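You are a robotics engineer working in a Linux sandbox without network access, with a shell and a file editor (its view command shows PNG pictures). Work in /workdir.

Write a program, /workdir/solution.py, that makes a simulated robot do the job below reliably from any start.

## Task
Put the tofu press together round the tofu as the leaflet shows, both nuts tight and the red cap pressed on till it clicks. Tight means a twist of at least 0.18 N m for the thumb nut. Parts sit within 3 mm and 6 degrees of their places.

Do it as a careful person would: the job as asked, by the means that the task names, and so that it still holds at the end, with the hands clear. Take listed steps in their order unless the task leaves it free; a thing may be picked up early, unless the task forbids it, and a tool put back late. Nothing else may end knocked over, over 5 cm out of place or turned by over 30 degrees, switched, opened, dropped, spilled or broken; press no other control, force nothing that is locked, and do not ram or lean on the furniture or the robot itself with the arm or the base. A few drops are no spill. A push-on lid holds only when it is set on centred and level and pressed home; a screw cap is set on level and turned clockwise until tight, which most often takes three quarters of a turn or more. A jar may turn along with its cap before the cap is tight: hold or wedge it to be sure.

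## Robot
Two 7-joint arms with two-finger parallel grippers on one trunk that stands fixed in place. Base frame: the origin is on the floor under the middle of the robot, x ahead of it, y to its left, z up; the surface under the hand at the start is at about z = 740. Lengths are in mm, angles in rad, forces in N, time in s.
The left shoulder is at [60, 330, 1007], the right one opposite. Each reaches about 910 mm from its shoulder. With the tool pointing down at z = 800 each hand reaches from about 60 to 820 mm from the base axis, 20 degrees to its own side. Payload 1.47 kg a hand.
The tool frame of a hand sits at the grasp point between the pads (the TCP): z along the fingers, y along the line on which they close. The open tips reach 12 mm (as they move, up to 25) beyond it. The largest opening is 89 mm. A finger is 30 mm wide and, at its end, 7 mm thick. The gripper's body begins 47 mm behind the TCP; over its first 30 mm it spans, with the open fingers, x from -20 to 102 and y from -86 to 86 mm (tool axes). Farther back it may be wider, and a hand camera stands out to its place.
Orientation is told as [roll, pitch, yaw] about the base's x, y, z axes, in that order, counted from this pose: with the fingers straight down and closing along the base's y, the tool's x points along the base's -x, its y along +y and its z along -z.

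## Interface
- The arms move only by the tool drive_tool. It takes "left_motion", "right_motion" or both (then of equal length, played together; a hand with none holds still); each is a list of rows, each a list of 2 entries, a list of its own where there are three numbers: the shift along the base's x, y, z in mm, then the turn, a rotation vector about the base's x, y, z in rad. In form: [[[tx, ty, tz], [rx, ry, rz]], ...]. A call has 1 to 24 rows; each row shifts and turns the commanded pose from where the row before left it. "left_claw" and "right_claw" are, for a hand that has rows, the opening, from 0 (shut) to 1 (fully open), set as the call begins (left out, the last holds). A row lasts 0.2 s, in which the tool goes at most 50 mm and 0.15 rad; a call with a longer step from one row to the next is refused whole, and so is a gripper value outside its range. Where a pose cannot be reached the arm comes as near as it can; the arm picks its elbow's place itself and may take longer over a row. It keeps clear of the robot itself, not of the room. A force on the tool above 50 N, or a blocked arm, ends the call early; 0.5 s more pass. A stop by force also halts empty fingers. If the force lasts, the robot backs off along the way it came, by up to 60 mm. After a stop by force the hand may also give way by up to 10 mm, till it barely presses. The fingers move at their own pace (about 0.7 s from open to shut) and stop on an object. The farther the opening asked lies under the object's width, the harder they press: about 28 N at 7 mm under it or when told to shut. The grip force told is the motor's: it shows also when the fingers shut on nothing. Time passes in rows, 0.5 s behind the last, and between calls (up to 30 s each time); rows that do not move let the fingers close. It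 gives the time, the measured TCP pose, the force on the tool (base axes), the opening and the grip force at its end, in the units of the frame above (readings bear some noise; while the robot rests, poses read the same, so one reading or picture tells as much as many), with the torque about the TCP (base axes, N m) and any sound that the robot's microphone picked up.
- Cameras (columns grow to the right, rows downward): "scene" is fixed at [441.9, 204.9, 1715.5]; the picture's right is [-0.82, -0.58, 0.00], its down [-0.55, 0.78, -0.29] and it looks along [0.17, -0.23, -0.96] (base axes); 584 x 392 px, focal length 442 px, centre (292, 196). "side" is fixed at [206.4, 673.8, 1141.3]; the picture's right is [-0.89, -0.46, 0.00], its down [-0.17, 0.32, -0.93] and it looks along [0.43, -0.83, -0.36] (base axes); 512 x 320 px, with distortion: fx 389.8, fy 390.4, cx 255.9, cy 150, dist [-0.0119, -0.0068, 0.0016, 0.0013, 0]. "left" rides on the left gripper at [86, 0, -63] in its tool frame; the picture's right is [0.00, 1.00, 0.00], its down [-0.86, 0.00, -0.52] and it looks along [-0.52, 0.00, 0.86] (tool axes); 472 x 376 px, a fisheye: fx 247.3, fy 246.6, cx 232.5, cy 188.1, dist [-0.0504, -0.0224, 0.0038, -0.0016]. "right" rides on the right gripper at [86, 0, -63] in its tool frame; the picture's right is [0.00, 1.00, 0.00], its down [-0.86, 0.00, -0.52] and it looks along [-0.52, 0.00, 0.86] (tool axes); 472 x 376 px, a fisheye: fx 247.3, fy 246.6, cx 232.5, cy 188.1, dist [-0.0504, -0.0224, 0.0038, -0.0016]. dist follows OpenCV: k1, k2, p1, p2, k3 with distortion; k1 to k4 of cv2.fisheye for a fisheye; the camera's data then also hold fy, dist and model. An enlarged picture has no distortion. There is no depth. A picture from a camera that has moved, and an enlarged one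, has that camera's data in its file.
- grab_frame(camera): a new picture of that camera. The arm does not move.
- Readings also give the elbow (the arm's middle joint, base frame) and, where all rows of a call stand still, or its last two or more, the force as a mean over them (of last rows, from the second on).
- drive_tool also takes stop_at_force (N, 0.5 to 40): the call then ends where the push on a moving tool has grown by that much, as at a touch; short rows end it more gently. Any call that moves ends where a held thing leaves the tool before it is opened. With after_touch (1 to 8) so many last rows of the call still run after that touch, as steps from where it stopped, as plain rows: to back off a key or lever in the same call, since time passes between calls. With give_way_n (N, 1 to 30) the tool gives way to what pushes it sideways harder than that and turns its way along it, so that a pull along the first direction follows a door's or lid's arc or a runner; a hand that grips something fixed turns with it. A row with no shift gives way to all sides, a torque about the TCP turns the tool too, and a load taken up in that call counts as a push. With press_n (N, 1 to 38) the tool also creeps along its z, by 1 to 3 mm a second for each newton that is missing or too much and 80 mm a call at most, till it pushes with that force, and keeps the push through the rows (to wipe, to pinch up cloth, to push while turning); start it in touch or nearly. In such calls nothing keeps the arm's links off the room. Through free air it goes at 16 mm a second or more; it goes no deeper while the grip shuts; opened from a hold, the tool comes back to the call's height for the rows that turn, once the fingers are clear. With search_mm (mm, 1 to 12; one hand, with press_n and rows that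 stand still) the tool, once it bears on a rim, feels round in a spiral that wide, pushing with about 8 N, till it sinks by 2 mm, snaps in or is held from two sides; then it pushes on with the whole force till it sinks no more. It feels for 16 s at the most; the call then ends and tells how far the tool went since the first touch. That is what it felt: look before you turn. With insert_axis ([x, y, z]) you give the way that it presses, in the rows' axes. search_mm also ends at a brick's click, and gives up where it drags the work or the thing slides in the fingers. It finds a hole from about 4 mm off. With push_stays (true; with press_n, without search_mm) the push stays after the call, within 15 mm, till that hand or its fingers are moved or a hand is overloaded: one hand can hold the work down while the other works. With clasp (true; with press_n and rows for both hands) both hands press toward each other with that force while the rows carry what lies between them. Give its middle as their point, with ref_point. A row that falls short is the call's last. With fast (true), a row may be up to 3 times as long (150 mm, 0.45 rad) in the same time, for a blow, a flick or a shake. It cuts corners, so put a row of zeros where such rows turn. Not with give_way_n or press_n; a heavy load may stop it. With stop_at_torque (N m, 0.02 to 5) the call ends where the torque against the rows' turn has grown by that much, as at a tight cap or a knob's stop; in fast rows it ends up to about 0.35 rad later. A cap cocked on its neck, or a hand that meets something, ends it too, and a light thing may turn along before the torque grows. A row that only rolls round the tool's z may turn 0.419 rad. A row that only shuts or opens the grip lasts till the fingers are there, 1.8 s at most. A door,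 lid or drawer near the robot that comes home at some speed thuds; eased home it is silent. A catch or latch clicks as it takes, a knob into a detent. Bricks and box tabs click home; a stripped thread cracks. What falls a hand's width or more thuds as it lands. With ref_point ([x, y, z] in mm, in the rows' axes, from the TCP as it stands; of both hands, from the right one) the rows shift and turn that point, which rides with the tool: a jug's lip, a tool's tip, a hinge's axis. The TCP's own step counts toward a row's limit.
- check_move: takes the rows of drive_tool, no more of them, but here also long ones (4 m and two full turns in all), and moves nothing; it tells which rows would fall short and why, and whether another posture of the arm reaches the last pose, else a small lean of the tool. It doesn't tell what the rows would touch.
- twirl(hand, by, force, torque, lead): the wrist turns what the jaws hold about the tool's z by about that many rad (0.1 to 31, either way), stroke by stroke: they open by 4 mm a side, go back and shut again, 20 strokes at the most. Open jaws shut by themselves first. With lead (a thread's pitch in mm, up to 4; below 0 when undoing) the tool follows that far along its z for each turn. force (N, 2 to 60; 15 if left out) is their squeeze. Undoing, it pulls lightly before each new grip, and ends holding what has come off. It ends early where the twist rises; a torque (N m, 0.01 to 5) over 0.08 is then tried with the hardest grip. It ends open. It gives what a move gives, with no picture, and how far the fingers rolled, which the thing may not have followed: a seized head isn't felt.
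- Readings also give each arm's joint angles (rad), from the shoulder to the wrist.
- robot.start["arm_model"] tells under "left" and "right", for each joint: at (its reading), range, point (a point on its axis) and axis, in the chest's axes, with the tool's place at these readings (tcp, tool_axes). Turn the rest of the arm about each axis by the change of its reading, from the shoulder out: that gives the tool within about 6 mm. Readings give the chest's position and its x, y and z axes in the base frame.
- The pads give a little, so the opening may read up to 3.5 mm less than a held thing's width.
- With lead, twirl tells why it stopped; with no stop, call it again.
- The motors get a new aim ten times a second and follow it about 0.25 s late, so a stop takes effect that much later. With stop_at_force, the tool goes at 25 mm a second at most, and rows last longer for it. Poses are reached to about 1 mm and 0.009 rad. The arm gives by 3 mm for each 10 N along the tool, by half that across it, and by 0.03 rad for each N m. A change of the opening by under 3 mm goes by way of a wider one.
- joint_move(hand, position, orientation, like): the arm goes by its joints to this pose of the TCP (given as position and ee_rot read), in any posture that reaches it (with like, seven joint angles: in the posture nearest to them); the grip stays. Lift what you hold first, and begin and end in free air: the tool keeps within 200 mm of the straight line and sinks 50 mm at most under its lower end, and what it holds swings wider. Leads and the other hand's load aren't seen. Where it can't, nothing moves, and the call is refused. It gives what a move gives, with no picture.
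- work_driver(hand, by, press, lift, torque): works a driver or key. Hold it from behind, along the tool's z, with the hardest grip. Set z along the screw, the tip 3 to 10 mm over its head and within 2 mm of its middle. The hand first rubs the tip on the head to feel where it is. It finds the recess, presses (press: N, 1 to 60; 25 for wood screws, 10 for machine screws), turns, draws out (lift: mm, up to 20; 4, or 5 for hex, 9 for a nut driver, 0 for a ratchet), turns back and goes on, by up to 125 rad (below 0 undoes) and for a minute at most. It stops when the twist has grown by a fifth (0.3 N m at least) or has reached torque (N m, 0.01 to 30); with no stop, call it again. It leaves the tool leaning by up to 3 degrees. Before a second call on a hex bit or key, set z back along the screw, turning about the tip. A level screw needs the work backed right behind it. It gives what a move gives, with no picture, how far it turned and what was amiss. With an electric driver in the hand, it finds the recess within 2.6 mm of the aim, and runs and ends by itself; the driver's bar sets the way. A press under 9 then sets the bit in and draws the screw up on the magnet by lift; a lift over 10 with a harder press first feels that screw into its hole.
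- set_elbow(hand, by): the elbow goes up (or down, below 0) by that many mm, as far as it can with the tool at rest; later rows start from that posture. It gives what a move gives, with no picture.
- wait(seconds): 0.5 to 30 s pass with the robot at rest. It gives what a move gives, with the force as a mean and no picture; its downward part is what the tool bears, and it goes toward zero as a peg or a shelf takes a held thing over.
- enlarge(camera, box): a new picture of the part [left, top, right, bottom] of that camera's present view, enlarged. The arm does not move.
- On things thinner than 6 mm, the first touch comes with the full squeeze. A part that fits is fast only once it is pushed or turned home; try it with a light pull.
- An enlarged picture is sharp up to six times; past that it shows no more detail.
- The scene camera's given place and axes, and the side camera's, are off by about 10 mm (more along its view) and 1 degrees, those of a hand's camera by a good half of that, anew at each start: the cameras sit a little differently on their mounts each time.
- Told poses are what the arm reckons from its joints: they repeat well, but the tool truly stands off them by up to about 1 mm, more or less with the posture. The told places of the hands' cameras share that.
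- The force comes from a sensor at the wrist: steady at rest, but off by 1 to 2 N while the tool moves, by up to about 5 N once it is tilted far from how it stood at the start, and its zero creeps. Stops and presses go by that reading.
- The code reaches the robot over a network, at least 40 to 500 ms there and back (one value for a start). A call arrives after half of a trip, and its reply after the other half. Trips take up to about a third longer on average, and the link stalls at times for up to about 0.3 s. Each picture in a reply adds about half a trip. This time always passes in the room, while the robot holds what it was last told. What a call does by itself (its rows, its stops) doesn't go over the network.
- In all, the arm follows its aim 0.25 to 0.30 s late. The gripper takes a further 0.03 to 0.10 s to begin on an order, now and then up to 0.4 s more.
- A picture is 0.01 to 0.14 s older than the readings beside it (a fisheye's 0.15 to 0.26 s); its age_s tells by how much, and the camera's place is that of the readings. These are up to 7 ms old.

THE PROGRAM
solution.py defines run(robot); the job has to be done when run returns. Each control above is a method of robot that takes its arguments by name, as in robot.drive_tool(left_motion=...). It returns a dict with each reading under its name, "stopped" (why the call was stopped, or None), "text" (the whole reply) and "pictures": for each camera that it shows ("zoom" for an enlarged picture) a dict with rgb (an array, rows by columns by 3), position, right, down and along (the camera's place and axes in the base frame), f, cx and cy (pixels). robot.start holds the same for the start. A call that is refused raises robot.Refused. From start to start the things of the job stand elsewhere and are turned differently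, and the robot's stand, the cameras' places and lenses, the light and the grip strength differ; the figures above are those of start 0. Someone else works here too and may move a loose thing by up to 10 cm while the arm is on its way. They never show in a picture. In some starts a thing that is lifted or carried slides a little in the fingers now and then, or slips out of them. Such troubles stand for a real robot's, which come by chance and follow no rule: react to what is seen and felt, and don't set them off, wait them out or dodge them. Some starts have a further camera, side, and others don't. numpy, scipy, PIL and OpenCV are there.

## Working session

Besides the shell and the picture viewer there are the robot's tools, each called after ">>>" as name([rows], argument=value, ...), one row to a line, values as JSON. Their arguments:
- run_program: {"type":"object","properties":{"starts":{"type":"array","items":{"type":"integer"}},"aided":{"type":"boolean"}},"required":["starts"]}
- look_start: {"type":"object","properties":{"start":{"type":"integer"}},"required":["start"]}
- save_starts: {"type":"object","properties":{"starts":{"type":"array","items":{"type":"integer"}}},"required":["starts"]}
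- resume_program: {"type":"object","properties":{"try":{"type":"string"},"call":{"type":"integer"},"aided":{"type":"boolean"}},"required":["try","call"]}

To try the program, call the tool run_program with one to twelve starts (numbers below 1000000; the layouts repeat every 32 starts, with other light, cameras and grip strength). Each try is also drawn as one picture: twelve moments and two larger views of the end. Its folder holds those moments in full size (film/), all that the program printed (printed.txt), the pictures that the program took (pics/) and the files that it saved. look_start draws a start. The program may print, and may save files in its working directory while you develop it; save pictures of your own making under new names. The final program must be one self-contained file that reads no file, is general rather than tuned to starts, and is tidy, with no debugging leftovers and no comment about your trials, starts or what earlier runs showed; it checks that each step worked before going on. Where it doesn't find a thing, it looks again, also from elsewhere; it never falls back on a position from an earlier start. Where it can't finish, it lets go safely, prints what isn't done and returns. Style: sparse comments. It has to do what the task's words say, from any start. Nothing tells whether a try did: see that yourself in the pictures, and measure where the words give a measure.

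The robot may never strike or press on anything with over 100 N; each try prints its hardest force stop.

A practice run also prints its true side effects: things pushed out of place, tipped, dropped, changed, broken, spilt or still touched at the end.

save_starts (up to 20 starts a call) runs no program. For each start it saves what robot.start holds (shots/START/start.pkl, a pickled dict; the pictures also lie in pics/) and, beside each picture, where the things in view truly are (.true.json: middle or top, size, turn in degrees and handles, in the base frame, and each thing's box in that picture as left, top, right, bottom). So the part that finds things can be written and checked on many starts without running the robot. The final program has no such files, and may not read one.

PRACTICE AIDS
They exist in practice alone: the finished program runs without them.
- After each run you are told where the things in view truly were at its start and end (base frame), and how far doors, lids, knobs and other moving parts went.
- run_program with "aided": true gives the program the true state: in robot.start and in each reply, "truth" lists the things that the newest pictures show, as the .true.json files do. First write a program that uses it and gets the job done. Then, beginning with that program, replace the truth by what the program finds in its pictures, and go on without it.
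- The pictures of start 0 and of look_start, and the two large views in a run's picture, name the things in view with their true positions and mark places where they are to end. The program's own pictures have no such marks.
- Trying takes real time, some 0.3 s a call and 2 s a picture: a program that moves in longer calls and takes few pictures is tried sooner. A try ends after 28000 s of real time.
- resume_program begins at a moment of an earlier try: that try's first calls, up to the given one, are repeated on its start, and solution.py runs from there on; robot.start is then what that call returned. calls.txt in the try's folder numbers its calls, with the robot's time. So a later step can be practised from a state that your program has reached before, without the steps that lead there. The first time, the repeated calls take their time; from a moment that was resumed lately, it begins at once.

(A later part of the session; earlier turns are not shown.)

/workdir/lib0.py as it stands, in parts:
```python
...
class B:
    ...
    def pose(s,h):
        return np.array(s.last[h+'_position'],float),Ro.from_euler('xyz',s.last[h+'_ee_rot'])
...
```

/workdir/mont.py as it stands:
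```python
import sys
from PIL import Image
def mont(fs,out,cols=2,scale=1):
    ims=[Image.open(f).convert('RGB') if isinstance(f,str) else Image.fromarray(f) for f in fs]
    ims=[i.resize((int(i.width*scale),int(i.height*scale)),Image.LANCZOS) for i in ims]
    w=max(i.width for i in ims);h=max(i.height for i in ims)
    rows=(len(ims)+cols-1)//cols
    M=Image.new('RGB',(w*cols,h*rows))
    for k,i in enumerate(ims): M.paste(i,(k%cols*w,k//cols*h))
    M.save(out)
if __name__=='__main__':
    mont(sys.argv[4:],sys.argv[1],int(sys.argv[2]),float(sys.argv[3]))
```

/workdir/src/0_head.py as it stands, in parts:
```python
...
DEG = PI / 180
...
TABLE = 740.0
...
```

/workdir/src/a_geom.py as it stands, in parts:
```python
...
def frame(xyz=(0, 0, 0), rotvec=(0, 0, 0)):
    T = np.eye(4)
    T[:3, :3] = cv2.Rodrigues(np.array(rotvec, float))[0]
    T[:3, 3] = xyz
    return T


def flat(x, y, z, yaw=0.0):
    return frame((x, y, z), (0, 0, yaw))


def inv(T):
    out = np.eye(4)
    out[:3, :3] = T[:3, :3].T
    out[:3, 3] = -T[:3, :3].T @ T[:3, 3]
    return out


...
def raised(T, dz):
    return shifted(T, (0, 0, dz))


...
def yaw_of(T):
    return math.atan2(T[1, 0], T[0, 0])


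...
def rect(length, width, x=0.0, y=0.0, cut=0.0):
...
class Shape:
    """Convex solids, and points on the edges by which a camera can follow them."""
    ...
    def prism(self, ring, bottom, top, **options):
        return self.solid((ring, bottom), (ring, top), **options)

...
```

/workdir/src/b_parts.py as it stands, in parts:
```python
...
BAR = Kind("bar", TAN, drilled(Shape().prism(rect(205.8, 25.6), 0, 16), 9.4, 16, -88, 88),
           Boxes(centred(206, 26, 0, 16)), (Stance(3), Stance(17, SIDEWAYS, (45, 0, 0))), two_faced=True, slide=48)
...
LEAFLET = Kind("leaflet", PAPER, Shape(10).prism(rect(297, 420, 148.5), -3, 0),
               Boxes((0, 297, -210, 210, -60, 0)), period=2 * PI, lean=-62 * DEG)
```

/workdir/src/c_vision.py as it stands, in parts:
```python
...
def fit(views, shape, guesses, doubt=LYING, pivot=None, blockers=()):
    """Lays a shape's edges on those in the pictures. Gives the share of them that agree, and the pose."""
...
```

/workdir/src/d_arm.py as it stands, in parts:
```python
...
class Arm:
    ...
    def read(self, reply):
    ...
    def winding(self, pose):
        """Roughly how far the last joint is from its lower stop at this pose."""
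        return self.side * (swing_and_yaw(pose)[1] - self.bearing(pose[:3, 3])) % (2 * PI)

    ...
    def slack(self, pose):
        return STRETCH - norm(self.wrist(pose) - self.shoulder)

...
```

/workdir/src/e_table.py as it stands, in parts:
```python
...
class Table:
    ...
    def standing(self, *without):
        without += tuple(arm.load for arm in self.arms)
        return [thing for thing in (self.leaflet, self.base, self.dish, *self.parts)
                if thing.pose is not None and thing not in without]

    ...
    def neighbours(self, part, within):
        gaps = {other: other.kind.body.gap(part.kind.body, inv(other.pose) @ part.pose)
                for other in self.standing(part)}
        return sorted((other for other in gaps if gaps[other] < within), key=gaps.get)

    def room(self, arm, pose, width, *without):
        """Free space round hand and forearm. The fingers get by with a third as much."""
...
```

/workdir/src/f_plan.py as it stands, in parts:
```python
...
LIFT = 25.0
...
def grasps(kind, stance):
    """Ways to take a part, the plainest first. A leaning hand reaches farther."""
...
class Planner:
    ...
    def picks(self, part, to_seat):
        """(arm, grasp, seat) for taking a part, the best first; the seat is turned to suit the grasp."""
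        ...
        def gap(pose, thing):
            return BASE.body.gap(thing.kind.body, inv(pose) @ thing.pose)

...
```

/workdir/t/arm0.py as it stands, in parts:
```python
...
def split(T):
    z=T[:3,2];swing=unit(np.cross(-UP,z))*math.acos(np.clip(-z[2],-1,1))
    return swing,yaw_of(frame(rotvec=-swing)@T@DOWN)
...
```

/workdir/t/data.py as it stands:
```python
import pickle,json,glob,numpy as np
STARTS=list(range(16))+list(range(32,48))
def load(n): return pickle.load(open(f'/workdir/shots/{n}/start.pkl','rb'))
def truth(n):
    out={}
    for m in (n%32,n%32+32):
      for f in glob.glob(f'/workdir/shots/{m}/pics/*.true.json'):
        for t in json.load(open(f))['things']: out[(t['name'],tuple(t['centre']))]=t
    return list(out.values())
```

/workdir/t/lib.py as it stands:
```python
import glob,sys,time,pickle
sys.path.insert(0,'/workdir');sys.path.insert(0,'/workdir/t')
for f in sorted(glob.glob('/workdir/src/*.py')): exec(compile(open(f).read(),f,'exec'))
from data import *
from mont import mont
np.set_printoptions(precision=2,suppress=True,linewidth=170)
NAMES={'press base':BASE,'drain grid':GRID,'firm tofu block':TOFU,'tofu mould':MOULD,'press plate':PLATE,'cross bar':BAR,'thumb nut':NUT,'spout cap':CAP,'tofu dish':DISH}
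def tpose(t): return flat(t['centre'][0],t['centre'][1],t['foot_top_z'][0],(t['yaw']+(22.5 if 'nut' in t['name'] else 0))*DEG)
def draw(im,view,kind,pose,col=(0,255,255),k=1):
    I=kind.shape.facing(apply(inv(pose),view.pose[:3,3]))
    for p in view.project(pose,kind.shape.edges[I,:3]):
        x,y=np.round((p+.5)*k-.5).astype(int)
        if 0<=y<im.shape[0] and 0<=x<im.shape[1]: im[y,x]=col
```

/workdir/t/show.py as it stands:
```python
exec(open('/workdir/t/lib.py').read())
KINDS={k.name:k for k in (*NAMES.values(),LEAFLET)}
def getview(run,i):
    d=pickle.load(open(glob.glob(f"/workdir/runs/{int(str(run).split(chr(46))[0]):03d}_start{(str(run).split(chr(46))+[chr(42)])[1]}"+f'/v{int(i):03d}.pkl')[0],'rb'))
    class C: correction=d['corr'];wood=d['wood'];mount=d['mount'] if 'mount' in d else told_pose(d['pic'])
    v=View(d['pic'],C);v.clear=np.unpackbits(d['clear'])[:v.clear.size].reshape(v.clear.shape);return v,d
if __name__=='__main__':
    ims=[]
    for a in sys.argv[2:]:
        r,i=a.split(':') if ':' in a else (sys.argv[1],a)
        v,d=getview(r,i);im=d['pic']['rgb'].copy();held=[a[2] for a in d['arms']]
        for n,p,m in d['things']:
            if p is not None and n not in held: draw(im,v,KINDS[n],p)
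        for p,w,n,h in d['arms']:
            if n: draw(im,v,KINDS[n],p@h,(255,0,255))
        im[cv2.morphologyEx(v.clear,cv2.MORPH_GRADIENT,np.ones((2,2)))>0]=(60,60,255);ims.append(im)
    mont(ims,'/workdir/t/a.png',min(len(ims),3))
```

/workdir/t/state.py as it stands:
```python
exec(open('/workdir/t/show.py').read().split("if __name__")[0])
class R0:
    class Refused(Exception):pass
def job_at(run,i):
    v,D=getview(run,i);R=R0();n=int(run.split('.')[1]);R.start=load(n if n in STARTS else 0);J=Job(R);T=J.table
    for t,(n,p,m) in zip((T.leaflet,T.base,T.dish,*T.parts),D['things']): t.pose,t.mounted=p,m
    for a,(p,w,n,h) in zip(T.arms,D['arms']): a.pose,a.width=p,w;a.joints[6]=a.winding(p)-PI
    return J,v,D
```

```bash
cd /workdir; cat > t/q1.py <<'E'
exec(open('/workdir/t/state.py').read())
import time
J,v,D=job_at('30.141',66)
T=J.table;P=J.planner
for t in T.standing(): print(t.kind.name,t.pose[:3,3].round(),round(yaw_of(t.pose)/DEG),t.mounted)
bar=T.parts[5]
print([(o.kind.name,round(o.kind.body.gap(BAR.body,inv(o.pose)@bar.pose))) for o in T.neighbours(bar,200)])
print(len(P.picks(bar,False)))
rows=[]
for g in grasps(BAR,BAR.stances[0]):
  for arm in T.arms:
    p=bar.pose@g.hold
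    rows.append((min(arm.slack(p),arm.slack(raised(p,LIFT))),T.room(arm,p,g.opening,bar) if arm.slack(p)>-30 else -99,round(g.tilt/DEG),arm.name,round(arm.winding(p),2),g.cost))
rows=[r for r in rows if r[1]>-99]
rows.sort(key=lambda r:-min(r[0],r[1]-8))
for r in rows[:20]: print(np.round(r[:2],1),r[2:])
print([ (t['name'],t['centre']) for t in D['truth']])
E
python3 t/q1.py; python3 t/show.py 30.141 66 65 26
```

```text
leaflet [ 880. -164.  740.] 1 False
base [ 696. -125.  740.] -78 False
dish [744. 159. 740.] 89 False
cap [ 659. -184.  770.] -79 True
grid [ 703. -124.  764.] -79 True
tofu [ 704. -124.  780.] -78 True
mould [ 704. -124.  770.] -78 True
plate [ 704. -123.  816.] -79 True
bar [ 838. -101.  740.] 88 False
nut [ 455. -300.  740.] 24 False
nut [658. 268. 740.] 7 False
[('leaflet', 23), ('base', 38), ('mould', 78), ('cap', 82), ('grid', 84), ('dish', 86), ('tofu', 88), ('plate', 103)]
0
[7.3 7.2] (30, 'right', 2.31, np.float64(3.640816333836712))
[1.8 6.6] (30, 'right', 2.29, np.float64(2.6064469615125785))
[4.5 6.2] (20, 'right', 2.28, np.float64(2.8940040316011757))
[4.5 6.2] (-20, 'right', 5.42, np.float64(2.8940040316011757))
[4.  5.3] (30, 'right', 2.07, np.float64(2.503058292879434))
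[4.  5.3] (-30, 'right', 5.21, np.float64(2.503058292879434))
[-2.9 11.1] (30, 'right', 2.1, np.float64(2.803058292879434))
[-2.9 11.1] (-30, 'right', 5.24, np.float64(2.803058292879434))
[-3.1 12. ] (20, 'right', 2.31, np.float64(3.1940040316011755))
[-3.1  4.1] (-20, 'right', 5.45, np.float64(3.1940040316011755))
[-4.1  5.7] (50, 'right', 2.37, np.float64(2.948036972918912))
[-4.4 12.2] (30, 'right', 2.31, np.float64(2.9064469615125783))
[14.9  3.5] (30, 'right', 2.28, np.float64(3.340816333836712))
[-0.8  3.4] (20, 'right', 2.07, np.float64(2.0562459906438972))
[-0.8  3.4] (-20, 'right', 5.21, np.float64(2.0562459906438972))
[6.6 3.1] (40, 'right', 2.07, np.float64(2.9609682343224644))
[-4.3  3. ] (40, 'right', 2.06, np.float64(1.9387234122168258))
[-5.4  5.3] (20, 'right', 2.24, np.float64(3.0400743610834695))
[-5.4  5.3] (-20, 'right', 5.38, np.float64(3.0400743610834695))
[-5.5  5.1] (50, 'left', 2.28, np.float64(3.9618392096381956))
[('press base', [696.0, -126.0, 807.0]), ('drain grid', [704.0, -124.0, 772.0]), ('firm tofu block', [705.0, -125.0, 798.0]), ('tofu mould', [704.0, -124.0, 799.0]), ('press plate', [704.0, -124.0, 833.0]), ('cross bar', [838.0, -101.0, 748.0]), ('thumb nut', [658.0, 267.0, 749.0]), ('thumb nut', [457.0, -301.0, 749.0]), ('spout cap', [660.0, -185.0, 780.0]), ('leaflet', [976.0, -161.0, 873.0]), ('tofu dish', [745.0, 160.0, 745.0])]
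```

View /workdir/t/a.png

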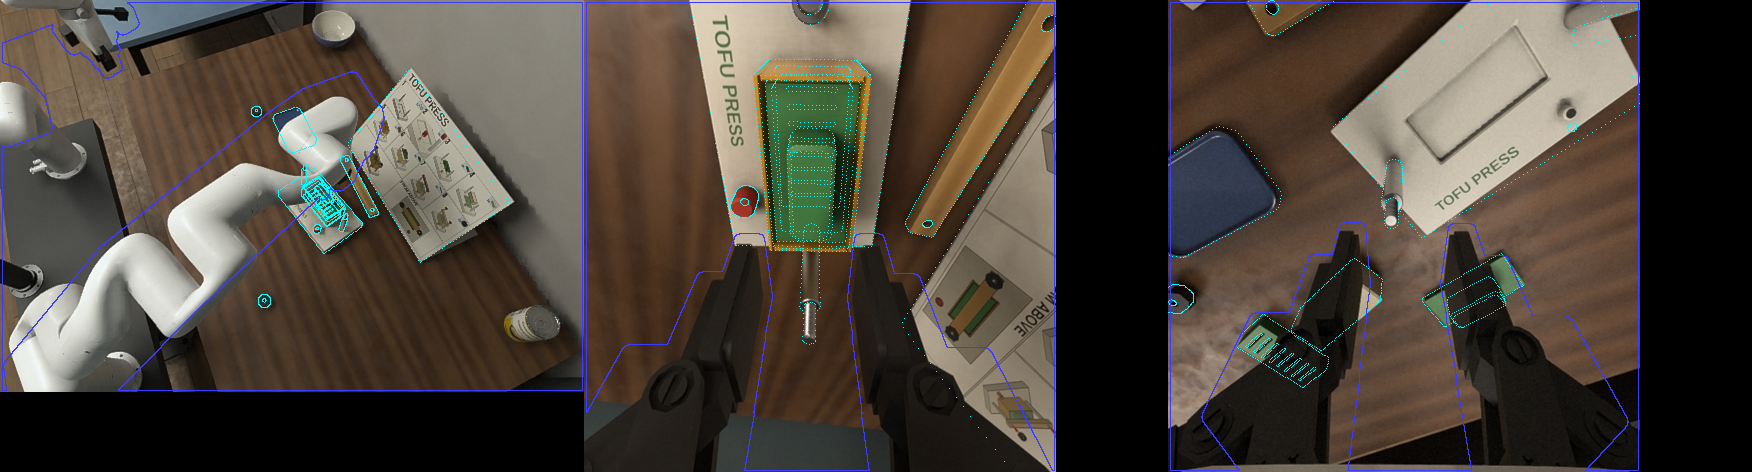

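```bash
cd /workdir; grep -v '   \. ' runs/030_start139/trace.txt | grep -v 'fit base' | sed -n 1,110p | cut -c1-200
```

```text
[0 0s] -- clear_hands real 0 cpu 1
[9 14s] -- search base real 12 cpu 1
[10 14s] look scene v001
[11 14s] look scene v002
[11 14s] -- calibrate left real 16 cpu 3
[15 23s] look left v003
[17 28s] look left v004
[19 34s] look left v005
[21 38s] look left v006
[24 43s] look left v007
[29 54s] look scene v008
[30 54s] look scene v009
[31 54s] look scene v010
[31 54s]    fit dish 0.78 [697.2 310.7 740. ] 89.9 [0. 0.] d [ 2.1  1.6 -0. ] 
[32 54s] look scene v011
[32 54s]    fit cap 0.98 [ 638.6 -127.3  736.1] 8.7 [-0.1  0.2] d [ 0.8 -0.2 -3.9] err [-1.5 -0.2 -3.9] -1.3 tilt 0/0
[33 54s] look scene v012
[33 54s]    fit grid 1.00 [479.2 326.7 736.6] 136.5 [ 0.1 -0.5] d [ 1.7 -0.4 -3.4] err [-0.8  2.6 -3.4] -0.5 tilt 1/0
[34 54s] look scene v013
[34 54s]    fit tofu 0.94 [490.8 185.2 739. ] 68.9 [-0.4  0. ] d [ 4.8 -1.9 -1. ] err [-0.3  2.2 -1. ] -0.1 tilt 0/0
[35 54s] look scene v014
[35 54s]    fit mould 0.96 [ 731.6 -245.9  741.8] 12.5 [0.  0.2] d [-0.6  1.5  1.8] err [-1.4  1.3  1.8] -0.5 tilt 0/0
[36 54s] look scene v015
[36 54s]    fit plate 0.97 [ 545.6 -315.2  740.9] 47.2 [ 0.3 -0. ] d [1.3 0.  0.9] err [-1.3  0.8  0.9] 0.2 tilt 0/0
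[37 54s] look scene v016
[37 54s]    fit bar 1.00 [760.7  69.1 739.3] 85.8 [-0.6  0.1] d [ 0.2 -0.5 -0.7] err [-0.4  0.1 -0.7] -0.2 tilt 1/0
[38 54s] look scene v017
[38 54s]    fit nut 0.99 [ 500.1 -144.9  740. ] 36.0 [-0. -0.] d [-0.7  0.3  0. ] err [-0.9  1.1  0. ] -0.5 tilt 0/0
[39 54s] look scene v018
[39 54s]    fit nut 0.93 [595.7 267.8 740.3] 17.5 [ 0.  -0.1] d [-0.4 -0.5  0.3] err [0.7 0.8 0.3] 0.0 tilt 0/0
[39 54s] == mount cap real 90 cpu 13
[39 54s] -- take cap real 110 cpu 20
[39 54s] -- calibrate right real 204 cpu 40
[44 95s] look right v019
[46 100s] look right v020
[48 105s] look right v021
[50 109s] look right v022
[53 114s] look right v023
[54 114s] chose right tilt 0 cost 0.00 open 38 
[60 129s] look right v024
[60 129s]    fit cap 0.89 [ 640.6 -127.3  740. ] 1.4 [-0. -0.] d [ 1.5 -0.4 -0. ] err [ 0.6 -0.3 -0. ] 2.6 tilt 0/0
[61 129s] chose right tilt 0 cost 0.00 open 38 
[64 148s] look right v025
[64 148s]    fit cap 0.98 [ 640.7 -126.9  739.9] 8.7 [-0. -0.] d [ 0.   0.4 -0. ] err [ 0.7  0.1 -0.1] -1.3 tilt 0/0
[68 154s] look right v026
[68 154s]    moved spout cap [ 640. -129.  775.] -35.0 0
[68 154s]    fit cap 0.94 [ 640.3 -127.7  765.5] 8.7 [0. 0.] d [-0.  -0.   0.4] err [0.3 1.3 0.5] -1.3 tilt 0/0
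[69 154s] look scene v027
[69 154s]    fit leaflet 0.29 [575.2 -33.2 740. ] 5.3 [-50.4  -4.6] d [ 2.6 -7.4 -0. ] 
[69 154s] -- insert right real 394 cpu 63
[69 154s] !! SETBACK the cap cannot be put in as it is held
[69 154s] -- clear_hands real 394 cpu 63
[71 157s] look scene v028
[71 157s]    moved spout cap [ 640. -129.  795.] -35.0 0
[71 157s] -- lay_down right real 402 cpu 64
[81 177s] look scene v029
[81 177s]    moved spout cap [500. -65. 750.] -35.0 0
[81 177s] == mount cap real 444 cpu 65
[81 177s] -- check_stack real 460 cpu 74
[81 177s] -- take cap real 460 cpu 74
[82 177s] chose right tilt 0 cost 0.00 open 38 relay
[87 215s] look right v030
[87 215s]    fit cap 0.86 [499.8 -64.8 740. ] 15.1 [-0.  0.] d [-0.  -0.8 -0. ] err [-0.2  0.2 -0. ] -0.6 tilt 0/0
[87 215s]    fit nut 0.83 [ 501.7 -145.7  740. ] 37.0 [-0. -0.] d [ 1.6 -0.8 -0. ] err [ 0.7  0.3 -0. ] 0.5 tilt 0/0
[88 215s] chose right tilt 0 cost 0.00 open 38 relay
[91 250s] look right v031
[91 250s]    fit cap 0.97 [499.8 -64.4 739.9] 11.9 [-0. -0.] d [-0.   0.5 -0. ] err [-0.2  0.6 -0.1] 1.9 tilt 0/0
[95 256s] look right v032
[95 256s]    moved spout cap [500. -65. 775.] -35.0 0
[95 256s]    fit cap 1.00 [500.4 -64.4 765. ] 8.7 [-0.1 -0.1] d [-0.  -0.1  0.2] err [ 0.4  0.6 -0. ] -1.3 tilt 0/0
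[96 256s] look scene v033
[96 256s] -- lay_down right real 709 cpu 165
[101 266s] -- take cap real 734 cpu 170
[102 266s] chose right tilt 0 cost 0.00 open 38 relay
[105 299s] look right v034
[105 299s]    moved spout cap [500. -65. 750.] -35.0 0
[105 299s]    fit cap 0.86 [500.3 -64.3 740. ] 3.0 [-0.  0.] d [ 0.1 -0.4 -0. ] err [ 0.3  0.7 -0. ] -1.4 tilt 0/0
[105 299s]    fit nut 0.83 [ 502.  -145.5  740. ] 36.9 [ 0. -0.] d [ 1.9 -0.6 -0. ] err [ 1.   0.5 -0. ] 0.4 tilt 0/0
[106 299s] chose right tilt 0 cost 0.00 open 38 relay
[109 334s] look right v035
[109 334s]    fit cap 0.98 [500.  -64.3 739.9] 3.7 [-0. -0.] d [-0.3  0.  -0.1] err [-0.   0.7 -0.1] -0.7 tilt 0/0
[113 340s] look right v036
[113 340s]    moved spout cap [500. -65. 775.] -35.0 0
[113 340s]    fit cap 0.97 [500.2 -64.5 765.2] 8.7 [0. 0.] d [-0.1 -0.1 -0.1] err [0.2 0.5 0.2] -1.3 tilt 0/0
[114 340s] look scene v037
[114 340s] -- lay_down right real 951 cpu 254
[119 349s] -- take cap real 976 cpu 259
[120 349s] chose right tilt 0 cost 0.00 open 38 relay
[123 382s] look right v038
[123 382s]    moved spout cap [500. -65. 750.] -35.0 0
[123 382s]    fit cap 0.81 [500.4 -64.  740. ] 12.1 [-0. -0.] d [ 0.1 -0.6 -0. ] err [ 0.4  1.  -0. ] 2.1 tilt 0/0
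[123 382s]    fit nut 0.83 [ 501.8 -145.8  740. ] 36.9 [-0. -0.] d [ 1.8 -0.8  0. ] err [0.8 0.2 0. ] 0.4 tilt 0/0
[124 382s] chose right tilt 0 cost 0.00 open 38 relay
[127 417s] look right v039
[127 417s]    fit cap 0.96 [500.  -63.9 739.9] 10.2 [-0.  0.] d [-0.3  0.1 -0.1] err [ 0.   1.1 -0.1] 0.2 tilt 0/0
[131 423s] look right v040
[131 423s]    moved spout cap [500. -65. 775.] -34.0 0
[131 423s]    fit cap 0.97 [499.9 -64.1 765.4] 8.7 [-0.1 -0.1] d [-0.  -0.1 -0.2] err [-0.1  0.9  0.4] -2.3 tilt 0/0
[132 423s] look scene v041
[132 423s] -- lay_down right real 1134 cpu 338
[137 432s] -- take cap real 1154 cpu 342
[138 432s] chose right tilt 0 cost 0.00 open 38 relay
[141 466s] look right v042
[141 466s]    moved spout cap [500. -65. 750.] -34.0 0
[141 466s]    fit cap 0.80 [500.6 -64.2 740. ] 9.0 [-0. -0.] d [ 0.1 -0.6 -0. ] err [ 0.6  0.8 -0. ] -2.0 tilt 0/0
[141 466s]    fit cap 0.77 [500.5 -64.2 740. ] 7.6 [-0. -0.] d [ 0.5  0.  -0. ] err [ 0.5  0.8 -0. ] 2.3 tilt 0/0
[141 466s]    fit nut 0.84 [ 501.7 -145.8  740. ] 36.9 [-0. -0.] d [ 1.7 -0.9  0. ] err [0.7 0.2 0. ] 0.4 tilt 0/0
[142 466s] chose right tilt 0 cost 0.00 open 38 relay
[145 500s] look right v043
[145 500s]    fit cap 0.96 [500.3 -64.2 739.9] 3.6 [ 0. -0.] d [-0.3 -0.  -0.1] err [ 0.3  0.8 -0.1] -1.8 tilt 0/0
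```

```bash
cd /workdir; python3 t/show.py 30.139 10 27 29; cat t/lib.py | head -40; ls shots | tr '\n' ' '
```

```text
import glob,sys,time,pickle
sys.path.insert(0,'/workdir');sys.path.insert(0,'/workdir/t')
for f in sorted(glob.glob('/workdir/src/*.py')): exec(compile(open(f).read(),f,'exec'))
from data import *
from mont import mont
np.set_printoptions(precision=2,suppress=True,linewidth=170)
NAMES={'press base':BASE,'drain grid':GRID,'firm tofu block':TOFU,'tofu mould':MOULD,'press plate':PLATE,'cross bar':BAR,'thumb nut':NUT,'spout cap':CAP,'tofu dish':DISH}
def tpose(t): return flat(t['centre'][0],t['centre'][1],t['foot_top_z'][0],(t['yaw']+(22.5 if 'nut' in t['name'] else 0))*DEG)
def draw(im,view,kind,pose,col=(0,255,255),k=1):
    I=kind.shape.facing(apply(inv(pose),view.pose[:3,3]))
    for p in view.project(pose,kind.shape.edges[I,:3]):
        x,y=np.round((p+.5)*k-.5).astype(int)
        if 0<=y<im.shape[0] and 0<=x<im.shape[1]: im[y,x]=col
0 1 10 11 12 13 14 15 2 3 32 33 34 35 36 37 38 39 4 40 41 42 43 44 45 46 47 5 6 7 8 9 
```

View /workdir/t/a.png

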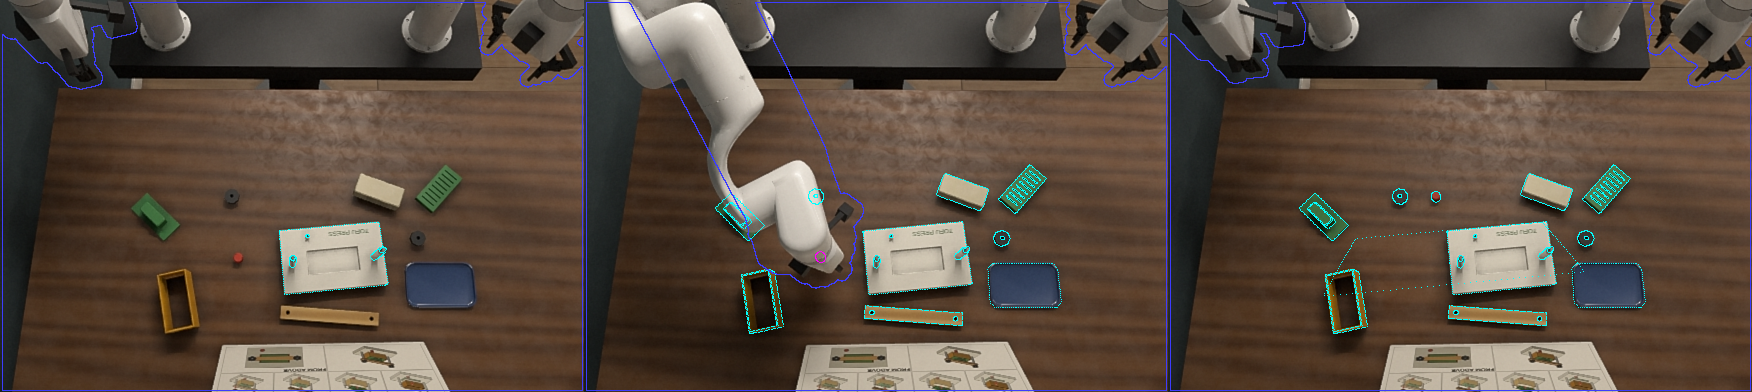

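```bash
cd /workdir; cat t/data.py; cat > t/q2.py <<'E'
exec(open('/workdir/t/show.py').read().split("if __name__")[0])
import os,re
for d in sorted(glob.glob('runs/0[23]*_start*')):
    vs=sorted(glob.glob(d+'/v*.pkl'))
    if len(vs)<30: continue
    out=[];tr=None
    for f in vs[:]:
        D=pickle.load(open(f,'rb'))
        for t in D['truth']:
            if t['name']=='leaflet': tr=t
        p=D['things'][0][1]
        s=None if p is None else (int(p[0,3]),int(p[1,3]),round(yaw_of(p)/DEG))
        if not out or out[-1]!=s: out.append(s)
        if len(out)>7 or f>d+'/v120': break
    print(d[5:],int(d.split('start')[1])%32,tr and (tr['centre'],tr['yaw']),out[1:])
E
python3 t/q2.py
```

```text
import pickle,json,glob,numpy as np
STARTS=list(range(16))+list(range(32,48))
def load(n): return pickle.load(open(f'/workdir/shots/{n}/start.pkl','rb'))
def truth(n):
    out={}
    for m in (n%32,n%32+32):
      for f in glob.glob(f'/workdir/shots/{m}/pics/*.true.json'):
        for t in json.load(open(f))['things']: out[(t['name'],tuple(t['centre']))]=t
    return list(out.values())
020_start0 0 ([949.0, 17.0, 873.0], -86.0) [(863, 5, 6), None, (849, 6, 6), (855, 16, 3)]
020_start1 1 ([951.0, 81.0, 873.0], -88.0) [(844, 77, 2), None, (856, 72, 1), (856, 73, 1), (855, 72, 1)]
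020_start10 10 ([1002.0, 51.0, 873.0], -86.0) [(912, 44, 4), None, (907, 47, 4), (909, 44, 4)]
020_start14 14 ([962.0, 58.0, 873.0], -92.0) [(917, 36, -3), None, (868, 60, -2), (868, 65, -2)]
020_start3 3 ([970.0, 53.0, 873.0], -90.0) [(850, 18, 0), None, (875, 50, 0), (874, 50, 0)]
020_start4 4 ([961.0, -23.0, 873.0], -92.0) [(853, -37, -1), None, (866, -17, -2), (863, -18, -2)]
020_start45 13 ([976.0, -161.0, 873.0], -89.0) [(855, -167, 0), None, (881, -162, 1), (882, -161, 1)]
020_start47 15 ([999.0, -80.0, 873.0], -87.0) [(919, -70, 2), None, (906, -80, 3), (905, -84, 3)]
020_start5 5 ([930.0, -156.0, 873.0], -92.0) [(833, -158, -2), None, (837, -152, -2), (837, -145, -2)]
020_start6 6 ([979.0, -69.0, 873.0], -89.0) [(880, -91, 3), None, (883, -65, 1)]
020_start7 7 ([950.0, 91.0, 873.0], -90.0) [(836, 72, 2), None, (852, 93, 0), (856, 97, -1)]
020_start9 9 ([963.0, -26.0, 873.0], -91.0) [(879, -30, -1), None, (868, -22, -1), (869, -32, -2)]
021_start32 0 ([949.0, 17.0, 873.0], -86.0) [(855, 13, 3), None, (866, 10, 4), (864, 15, 4)]
021_start33 1 ([951.0, 81.0, 873.0], -88.0) [(834, 76, 1), None, (854, 78, 2), (855, 73, 2), (855, 64, 2)]
021_start34 2 ([961.0, 100.0, 873.0], -89.0) [(888, 88, 2), None, (858, 96, 1)]
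021_start35 3 ([970.0, 53.0, 873.0], -90.0) [(853, 49, 1), None, (875, 50, 0), (874, 50, 0), (875, 53, 0)]
021_start36 4 ([961.0, -23.0, 873.0], -92.0) [(889, -1, -2), None, (878, -21, -2)]
021_start37 5 ([930.0, -156.0, 873.0], -92.0) [(842, -156, -2), None, (845, -161, -2)]
021_start38 6 ([979.0, -69.0, 873.0], -89.0) [(875, -57, 0), None, (883, -66, 1)]
021_start39 7 ([950.0, 91.0, 873.0], -90.0) [(868, 85, 0), None, (867, 93, 0), (855, 94, 0)]
021_start40 8 ([958.0, 16.0, 873.0], -90.0) [(899, -9, 1), None, (875, 21, 1)]
021_start41 9 ([963.0, -27.0, 873.0], -91.0) [(860, -17, -1), None, (877, -22, 1)]
021_start42 10 ([1002.0, 51.0, 873.0], -86.0) [(907, 48, 4), None, (920, 47, 4), (909, 46, 4)]
021_start43 11 ([913.0, 57.0, 873.0], -89.0) [(838, 56, 1), None, (818, 54, 1)]
023_start44 12 ([950.0, -54.0, 873.0], -91.0) [(852, -57, -1), None, (857, -51, -1)]
023_start46 14 ([962.0, 58.0, 873.0], -92.0) [(870, 62, -2), None, (872, 62, 0)]
023_start64 0 ([949.0, 17.0, 873.0], -86.0) [(880, 19, 2), None, (854, 11, 3), (855, 16, 3)]
023_start65 1 ([951.0, 81.0, 873.0], -88.0) [(871, 82, 2), None, (855, 75, 2), (856, 75, 2)]
023_start66 2 ([961.0, 100.0, 873.0], -89.0) [(858, 103, 1), None, (866, 100, 1), (874, 102, 2)]
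023_start67 3 ([976.0, 56.0, 873.0], -89.0) [(895, 50, 0), None, (888, 57, 0)]
023_start69 5 ([930.0, -156.0, 873.0], -92.0) [(855, -150, -2), None, (849, -145, -2)]
023_start70 6 ([979.0, -69.0, 873.0], -89.0) [(880, -60, 1), None, (877, -73, 0)]
023_start71 7 ([950.0, 91.0, 873.0], -90.0) [(849, 93, -1), None, (861, 87, 1), (862, 96, -1)]
023_start72 8 ([958.0, 16.0, 873.0], -90.0) [(854, 14, 0), None, (862, 21, 0)]
023_start73 9 ([964.0, -27.0, 873.0], -92.0) [(871, 3, -1), None, (880, -28, -2), (875, -28, -2)]
027_start66 2 ([961.0, 100.0, 873.0], -89.0) [(858, 103, 1), None, (865, 100, 1), (866, 103, 1)]
027_start68 4 ([961.0, -23.0, 873.0], -92.0) [(899, -26, -1), None, (876, -23, -1)]
027_start73 9 ([963.0, -27.0, 873.0], -91.0) [(871, 3, -1), None, (869, -29, -2), (870, -38, -2)]
027_start74 10 ([1002.0, 51.0, 873.0], -86.0) [(909, 61, 4), None, (906, 46, 4), (907, 44, 4)]
027_start75 11 ([913.0, 56.0, 873.0], -89.0) [(819, 35, 0), None, (819, 53, 1)]
027_start76 12 ([950.0, -54.0, 873.0], -91.0) [(890, -48, -1), None, (855, -50, -1)]
027_start77 13 ([987.0, -164.0, 873.0], -91.0) [(881, -144, 1), None, (881, -164, 1)]
027_start78 14 ([962.0, 58.0, 873.0], -92.0) [(896, 63, -2), None, (875, 68, -1)]
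027_start79 15 ([999.0, -80.0, 873.0], -87.0) [(885, -95, 3), None, (903, -84, 3), (904, -82, 3)]
027_start96 0 ([949.0, 17.0, 873.0], -86.0) [(849, 8, 4), None, (855, 1, 7), (855, 16, 3)]
027_start97 1 ([951.0, 81.0, 873.0], -88.0) [(866, 57, 1), None, (849, 75, 4), (854, 76, 2), (854, 75, 2)]
027_start98 2 ([961.0, 100.0, 873.0], -89.0) [(876, 97, 1), None, (866, 98, 1)]
029_start100 4 ([961.0, -23.0, 873.0], -92.0) [(861, -7, -2), None, (867, -18, -2), (864, -19, -2)]
029_start101 5 ([930.0, -156.0, 873.0], -92.0) [(842, -152, -2), None, (833, -152, -2), (836, -145, -2)]
029_start102 6 ([979.0, -69.0, 873.0], -89.0) [(891, -82, 1), None, (896, -68, 1), (884, -67, 1)]
029_start103 7 ([950.0, 91.0, 873.0], -90.0) [(881, 92, -1), None, (867, 86, -1), (861, 95, 0)]
029_start104 8 ([958.0, 16.0, 873.0], -90.0) [(853, 27, -1), None, (862, 13, 1), (862, 11, 0)]
029_start105 9 ([963.0, -27.0, 873.0], -91.0) [(878, -25, -2), None, (867, -23, -1), (868, -19, -2)]
029_start106 10 ([1002.0, 51.0, 873.0], -86.0) [(902, 63, 4), None, (918, 44, 4)]
029_start107 11 ([913.0, 56.0, 873.0], -89.0) [(825, 46, 1), None, (819, 56, 1)]
029_start108 12 ([950.0, -54.0, 873.0], -91.0) [(888, -33, -1), None, (868, -54, -1)]
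029_start109 13 ([989.0, -163.0, 873.0], -92.0) [(890, -152, -1), None, (881, -164, 1), (905, -160, -2)]
029_start110 14 ([962.0, 58.0, 873.0], -92.0) [(871, 70, -1), None, (877, 57, -1)]
029_start99 3 ([970.0, 53.0, 873.0], -90.0) [(895, 83, 0), None, (888, 52, 0)]
030_start111 15 ([999.0, -80.0, 873.0], -87.0) [(928, -76, 2), None, (916, -87, 3), (910, -89, 4), (906, -83, 3)]
030_start128 0 ([949.0, 17.0, 873.0], -86.0) [(878, 17, 3), None, (865, 10, 3), (865, 15, 4)]
030_start129 1 ([951.0, 81.0, 873.0], -88.0) [(860, 66, 1), None, (856, 76, 2), (856, 74, 2)]
030_start130 2 ([961.0, 100.0, 873.0], -89.0) [(857, 91, 1), None, (866, 99, 1), (868, 102, 1)]
030_start131 3 ([976.0, 57.0, 873.0], -89.0) [(879, 63, 1), None, (886, 52, 0), (882, 59, 0)]
030_start132 4 ([961.0, -23.0, 873.0], -92.0) [(876, -25, -5), None, (876, -18, -2)]
030_start133 5 ([930.0, -156.0, 873.0], -92.0) [(872, -167, -2), None, (836, -152, -2), (839, -145, -2)]
030_start134 6 ([979.0, -69.0, 873.0], -89.0) [(891, -75, 0), None, (884, -70, 1)]
030_start135 7 ([950.0, 91.0, 873.0], -90.0) [(847, 86, 0), None, (866, 94, 0)]
030_start137 9 ([963.0, -26.0, 873.0], -91.0) [(888, 5, -1), None, (879, -28, -2)]
030_start139 11 ([913.0, 57.0, 873.0], -89.0) [(575, -33, 5)]
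030_start141 13 ([976.0, -161.0, 873.0], -89.0) [(878, -174, 2), None, (891, -162, 1), (880, -164, 1)]
```

```bash
cd /workdir; for r in 023_start67 027_start77 029_start109 030_start131; do echo == $r; grep -n -B7 'moved leaflet' runs/$r/trace.txt | cut -c1-190; grep 'fit leaflet' runs/$r/trace.txt; done; cat > t/q3.py <<'E'
exec(open('/workdir/t/show.py').read().split("if __name__")[0])
ims=[]
for r in ('30.131','30.135','29.108','30.137'):
    v,d=getview(r,10);_,d2=getview(r,11)
    im=cv2.resize(d['pic']['rgb'],None,fx=1.6,fy=1.6,interpolation=cv2.INTER_CUBIC)
    draw(im,v,LEAFLET,d2['things'][0][1],(255,0,0),1.6);ims.append(im)
mont(ims,'/workdir/t/a.png',2)
E
python3 t/q3.py
```

```text
== 023_start67
389-[247 384s] look scene v077
390-[248 384s] look scene v078
391-[248 384s] -- inspect nut real 592 cpu 62
392-[249 388s]   . r 1 [0. 0. 0.] {'right_claw': 88.9} [300.4, -399.8, 1007.1] F [0.1, -0.2, 0.0] M 0.0 w 88.9 0.1 j7 -0.115 el [-0.25 -0.81 -0.02  2.58 -0.02  1.37] 
393-[250 390s]   . r 9 [153.3  70.1 -67.1]  [453.9, -329.1, 940.0] F [-0.2, 0.0, 0.1] M 0.0 w 88.9 0.0 j7 -0.768 el [ 0.04 -0.22 -0.03  2.36 -0.01  1.  ] 
394-[251 394s]   . r 16 [284.4 129.6   0. ]  [738.2, -200.3, 940.3] F [0.3, -0.4, -0.2] M 0.0 w 88.9 0.0 j7 -2.26 el [ 0.13  0.94  0.15  0.71 -0.13  1.5 ] 
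395-[252 394s] look right v079
396:[252 394s]    moved leaflet [973.  55. 873.] -90.0 0
--
440-[288 458s] look right v092
441-[288 458s]    fit nut 0.84 [ 900.1 -194.1  740. ] 13.7 [ 0. -0.] d [-0.1 -0.2 -0. ] err [ 0.1 -1.1 -0. ] 0.2 tilt 0/0
442-[289 461s]   . r 10 [ 18.4   4.3 -19.3] {'stop_at_force': 4} [891.2, -196.1, 775.6] F [-0.5, -0.3, 1.6] M 0.02 w 50.0 0.7 j7 -0.079 el [ 0.09  1.27  0.12  0.96 -0.07  0.13] 
443-[290 462s]   . r 1 [0. 0. 0.] {'right_claw': 24.4} [891.7, -196.7, 774.8] F [0.2, 0.2, 0.0] M -0.01 w 31.1 23.5 j7 -0.08 el [ 0.09  1.28  0.12  0.95 -0.07  0.14] 
444-[291 464s]   . r 6 [ 0.  0. 25.] {'stop_at_force': 8} [891.9, -196.6, 800.2] F [0.2, 0.1, 0.2] M -0.01 w 31.1 23.7 j7 -0.075 el [ 0.09  1.21  0.12  0.99 -0.07  0.15] 
445-[292 464s] look right v093
446-[292 464s]    moved thumb nut [ 900. -194.  776.] 79.0 0
447:[292 464s]    moved leaflet [976.  56. 873.] -89.0 0
[8 12s]    fit leaflet 0.70 [895.9  50.2 740. ] -0.4 [-50.6   0.4] d [-1.3  1.2 -0. ] 
[30 48s]    fit leaflet 0.87 [888.2  57.7 740.1] -0.4 [-50.6   0.3] d [11.7  1.   0.1] 
== 027_start77
508-[340 686s] look right v102
509-[340 686s]    fit bar 1.00 [ 838.1 -100.4  739.8] 87.6 [-0. -0.] d [ 0.  -0.  -0.2] err [ 0.1  0.6 -0.2] -0.4 tilt 0/0
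510-[341 689s]   . r 8 [  8.3   9.7 -19.2] {'stop_at_force': 4} [835.1, -99.2, 772.3] F [-0.2, -0.5, 0.5] M 0.01 w 59.2 0.0 j7 -1.1 el [0.13 1.31 0.26 0.71 0.16 0.73] 
511-[342 691s]   . r 1 [0. 0. 0.] {'right_claw': 14.0} [835.9, -99.1, 776.6] F [-1.2, -0.1, 3.8] M 0.04 w 27.2 28.0 j7 -1.107 el [0.12 1.3  0.26 0.73 0.16 0.72] 
512-[343 693s]   . r 6 [ 0.  0. 25.] {'stop_at_force': 8} [835.3, -99.9, 797.6] F [-0.2, -0.8, -0.5] M 0.02 w 27.2 27.9 j7 -1.093 el [0.12 1.25 0.26 0.75 0.16 0.74] 
513-[344 693s] look right v103
514-[344 693s]    moved cross bar [839. -99. 769.] -112.0 1
515:[344 693s]    moved leaflet [ 987. -164.  873.] -91.0 0
[11 18s]    fit leaflet 0.83 [ 881.8 -144.   740. ] 1.1 [-50.6  -0.9] d [ 3.2  6.2 -0. ] 
[32 62s]    fit leaflet 0.91 [ 881.4 -164.3  740. ] 0.9 [-50.6  -0.8] d [2.3 0.1 0. ] 
== 029_start109
348-[222 402s] look right v070
349-[222 402s]    fit bar 0.98 [ 838.1 -101.   739.9] 87.9 [-0. -0.] d [ 0.1 -0.2 -0.1] err [ 0.1  0.  -0.1] -0.1 tilt 0/0
350-[223 405s]   . r 8 [  7.9   9.1 -19.8] {'stop_at_force': 4} [834.9, -100.1, 771.8] F [1.2, -0.3, 0.2] M 0.06 w 59.1 0.1 j7 -1.073 el [0.1  1.32 0.33 0.71 0.08 0.73] 
351-[224 407s]   . r 3 [0. 0. 0.] {'right_claw': 14.0} [836.0, -99.9, 775.5] F [-0.6, -0.2, 3.9] M 0.09 w 26.9 28.0 j7 -1.077 el [0.1  1.31 0.33 0.71 0.08 0.73] 
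352-[225 409s]   . r 6 [ 0.  0. 25.] {'stop_at_force': 8} [835.1, -100.4, 797.6] F [0.3, 0.1, -0.3] M 0.0 w 26.9 27.6 j7 -1.063 el [0.09 1.26 0.33 0.75 0.08 0.74] 
353-[226 409s] look right v071
354-[226 409s]    moved cross bar [ 838. -102.  770.] -114.0 2
355:[226 409s]    moved leaflet [ 989. -163.  873.] -92.0 0
[11 16s]    fit leaflet 0.57 [ 890.6 -152.7  740. ] -0.6 [-50.6   0.5] d [-3.4  4.8 -0. ] 
[35 60s]    fit leaflet 0.65 [ 881.3 -164.1  740. ] 1.2 [-50.6  -1.1] d [-1.3 -1.  -0. ] 
[228 409s]    fit leaflet 0.75 [ 905.7 -160.8  740. ] -1.6 [-50.6   1.4] d [ 4.   0.9 -0. ] 
== 030_start131
385-[244 417s] look right v075
386-[244 417s]    fit nut 0.93 [ 900.9 -191.3  740.1] 13.3 [-0. -0.] d [0.3 0.6 0.1] err [0.9 1.7 0.1] -0.2 tilt 0/0
387-[245 420s]   . r 10 [ 19.2   5.2 -18.9] {'stop_at_force': 4} [890.5, -193.9, 777.0] F [-1.1, 1.9, -3.2] M -0.23 w 49.2 0.0 j7 -0.145 el [0.1  1.26 0.1  0.97 0.01 0.13] stopped in row 10 
388-[246 422s]   . r 3 [0. 0. 0.] {'right_claw': 19.4} [890.6, -193.8, 777.4] F [-0.7, 1.5, -2.5] M -0.18 w 31.2 27.8 j7 -0.145 el [0.1  1.26 0.1  0.97 0.01 0.13] 
389-[247 424s]   . r 6 [ 0.  0. 25.] {'stop_at_force': 8} [890.4, -193.9, 803.0] F [-0.9, 1.3, -3.5] M -0.17 w 31.2 27.9 j7 -0.14 el [0.1  1.2  0.1  1.01 0.01 0.15] 
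390-[248 424s] look right v076
391-[248 424s]    moved thumb nut [ 900. -192.  774.] 81.0 0
392:[248 424s]    moved leaflet [976.  57. 873.] -89.0 0
[8 12s]    fit leaflet 0.61 [879.5  63.7 740. ] 0.8 [-50.6  -0.7] d [ 1.4 -2.2  0. ] 
[31 52s]    fit leaflet 0.77 [886.8  52.5 740. ] -0.1 [-50.6   0.1] d [10.2 -0.   0. ] 
[180 324s]    fit leaflet 0.85 [882.3  59.5 740. ] 0.2 [-50.6  -0.1] d [-4.4  6.9 -0. ] 
```

View /workdir/t/a.png

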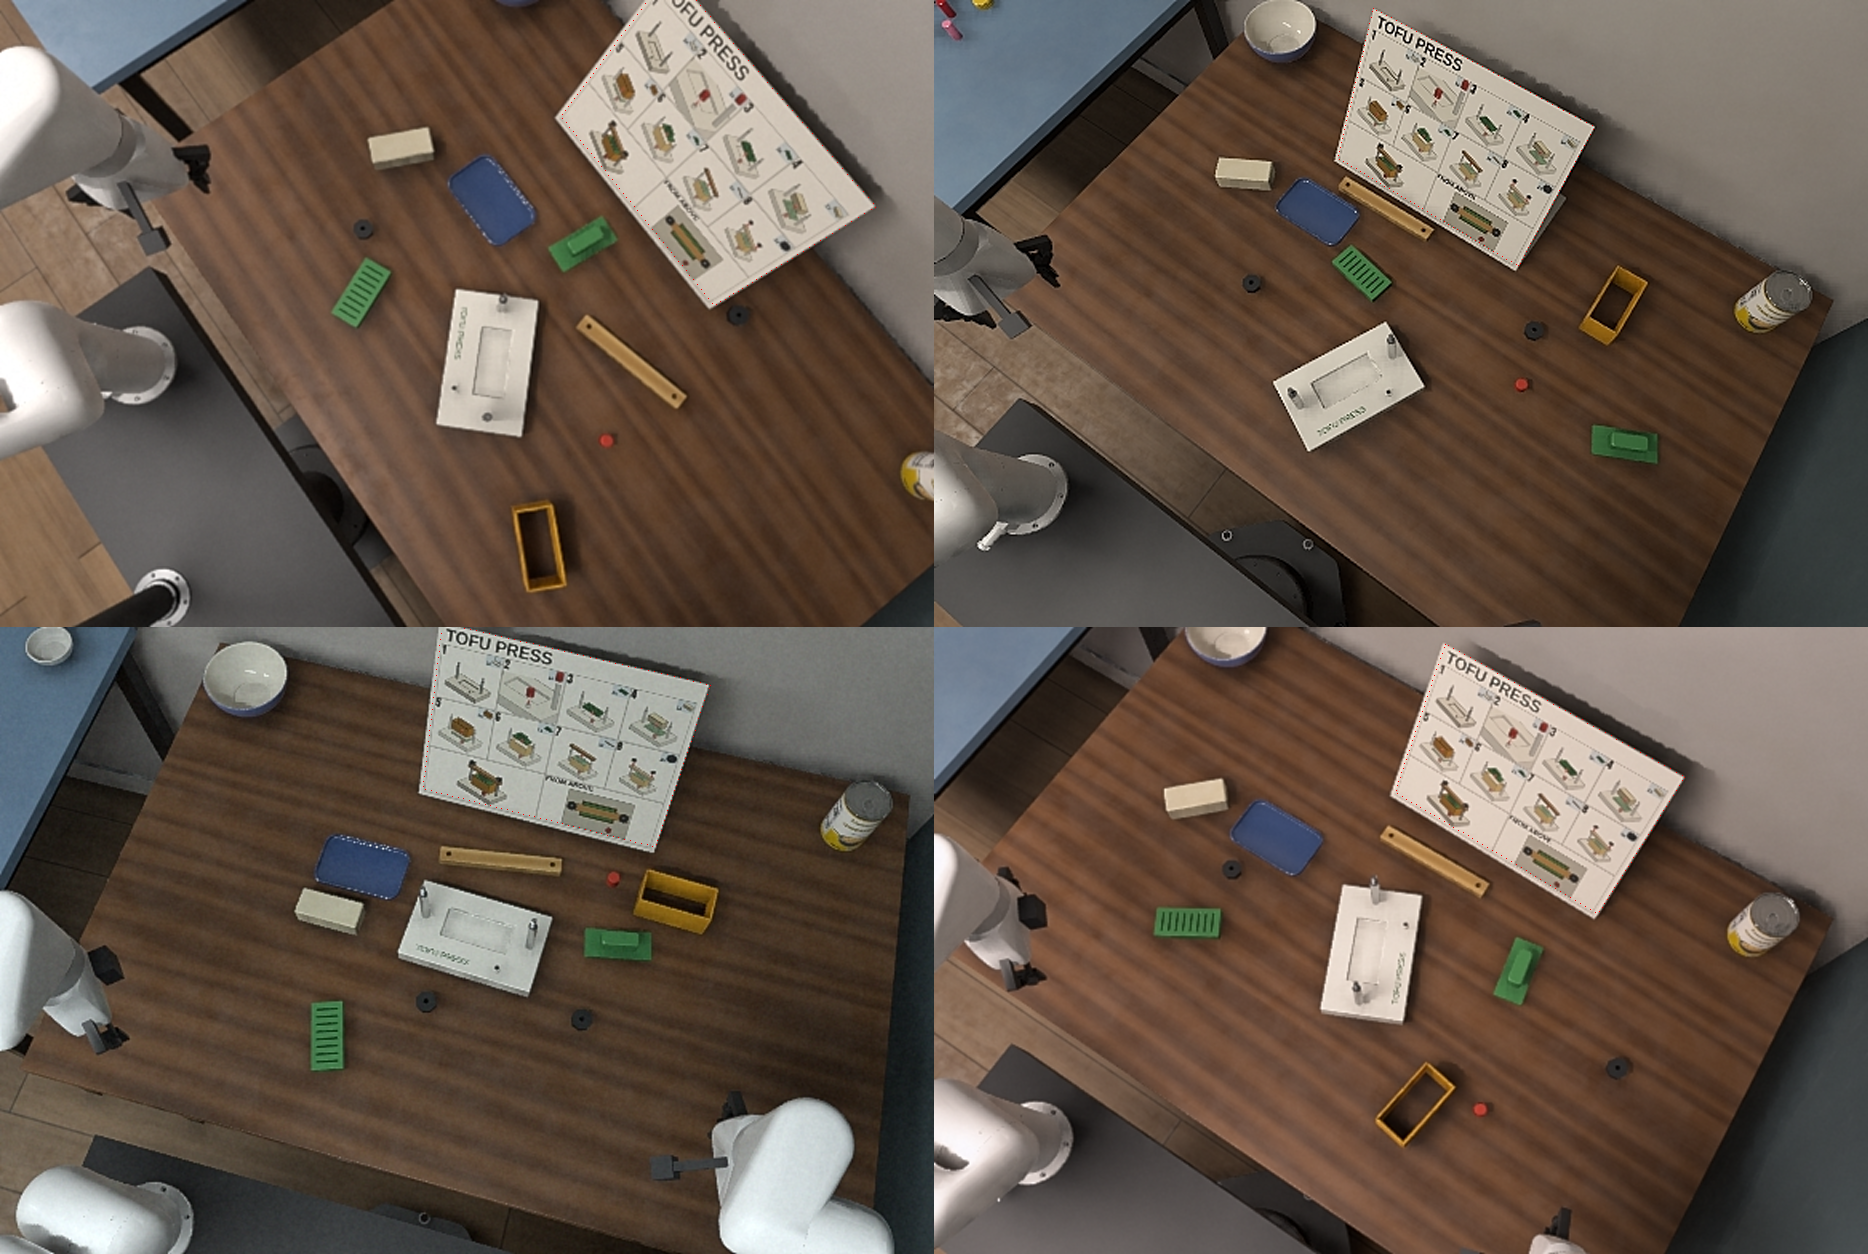

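```bash
cd /workdir; cat > t/q4.py <<'E'
exec(open('/workdir/t/show.py').read().split("if __name__")[0])
print([t for t in truth(3) if t['name']=='leaflet'])
V=[getview(r,10) for r in ('30.131','30.135','29.108','30.137','30.133','30.129','29.106','29.100')]
for L,W,lean in ((297,420,62),(309,432,62),(309,432,60),(309,432,61),(309,432,63),(307,430,62),(313,436,62),(309,432,65)):
    sh=Shape(10).prism(rect(L,W,L/2),-3,0);out=[]
    for v,d in V:
        t=[t for t in d['truth'] if t['name']=='leaflet'][0]
        g=flat(*t['centre'][:2],TABLE,(t['yaw']+90)*DEG)@frame((-95,0,0),(0,-lean*DEG,0))
        s,p=fit([v],sh,[g]);out.append((s,*(p-g)[:3,3]))
    print(L,W,lean,np.mean(out,0),np.std(out,0))
E
python3 t/q4.py
```

```text
[]Traceback (most recent call last):
  File "/workdir/t/q4.py", line 7, in <module>
    t=[t for t in d['truth'] if t['name']=='leaflet'][0]
      ~~~~~~~~~~~~~~~~~~~~~~~~~~~~~~~~~~~~~~~~~~~~~~~^^^
IndexError: list index out of range
```

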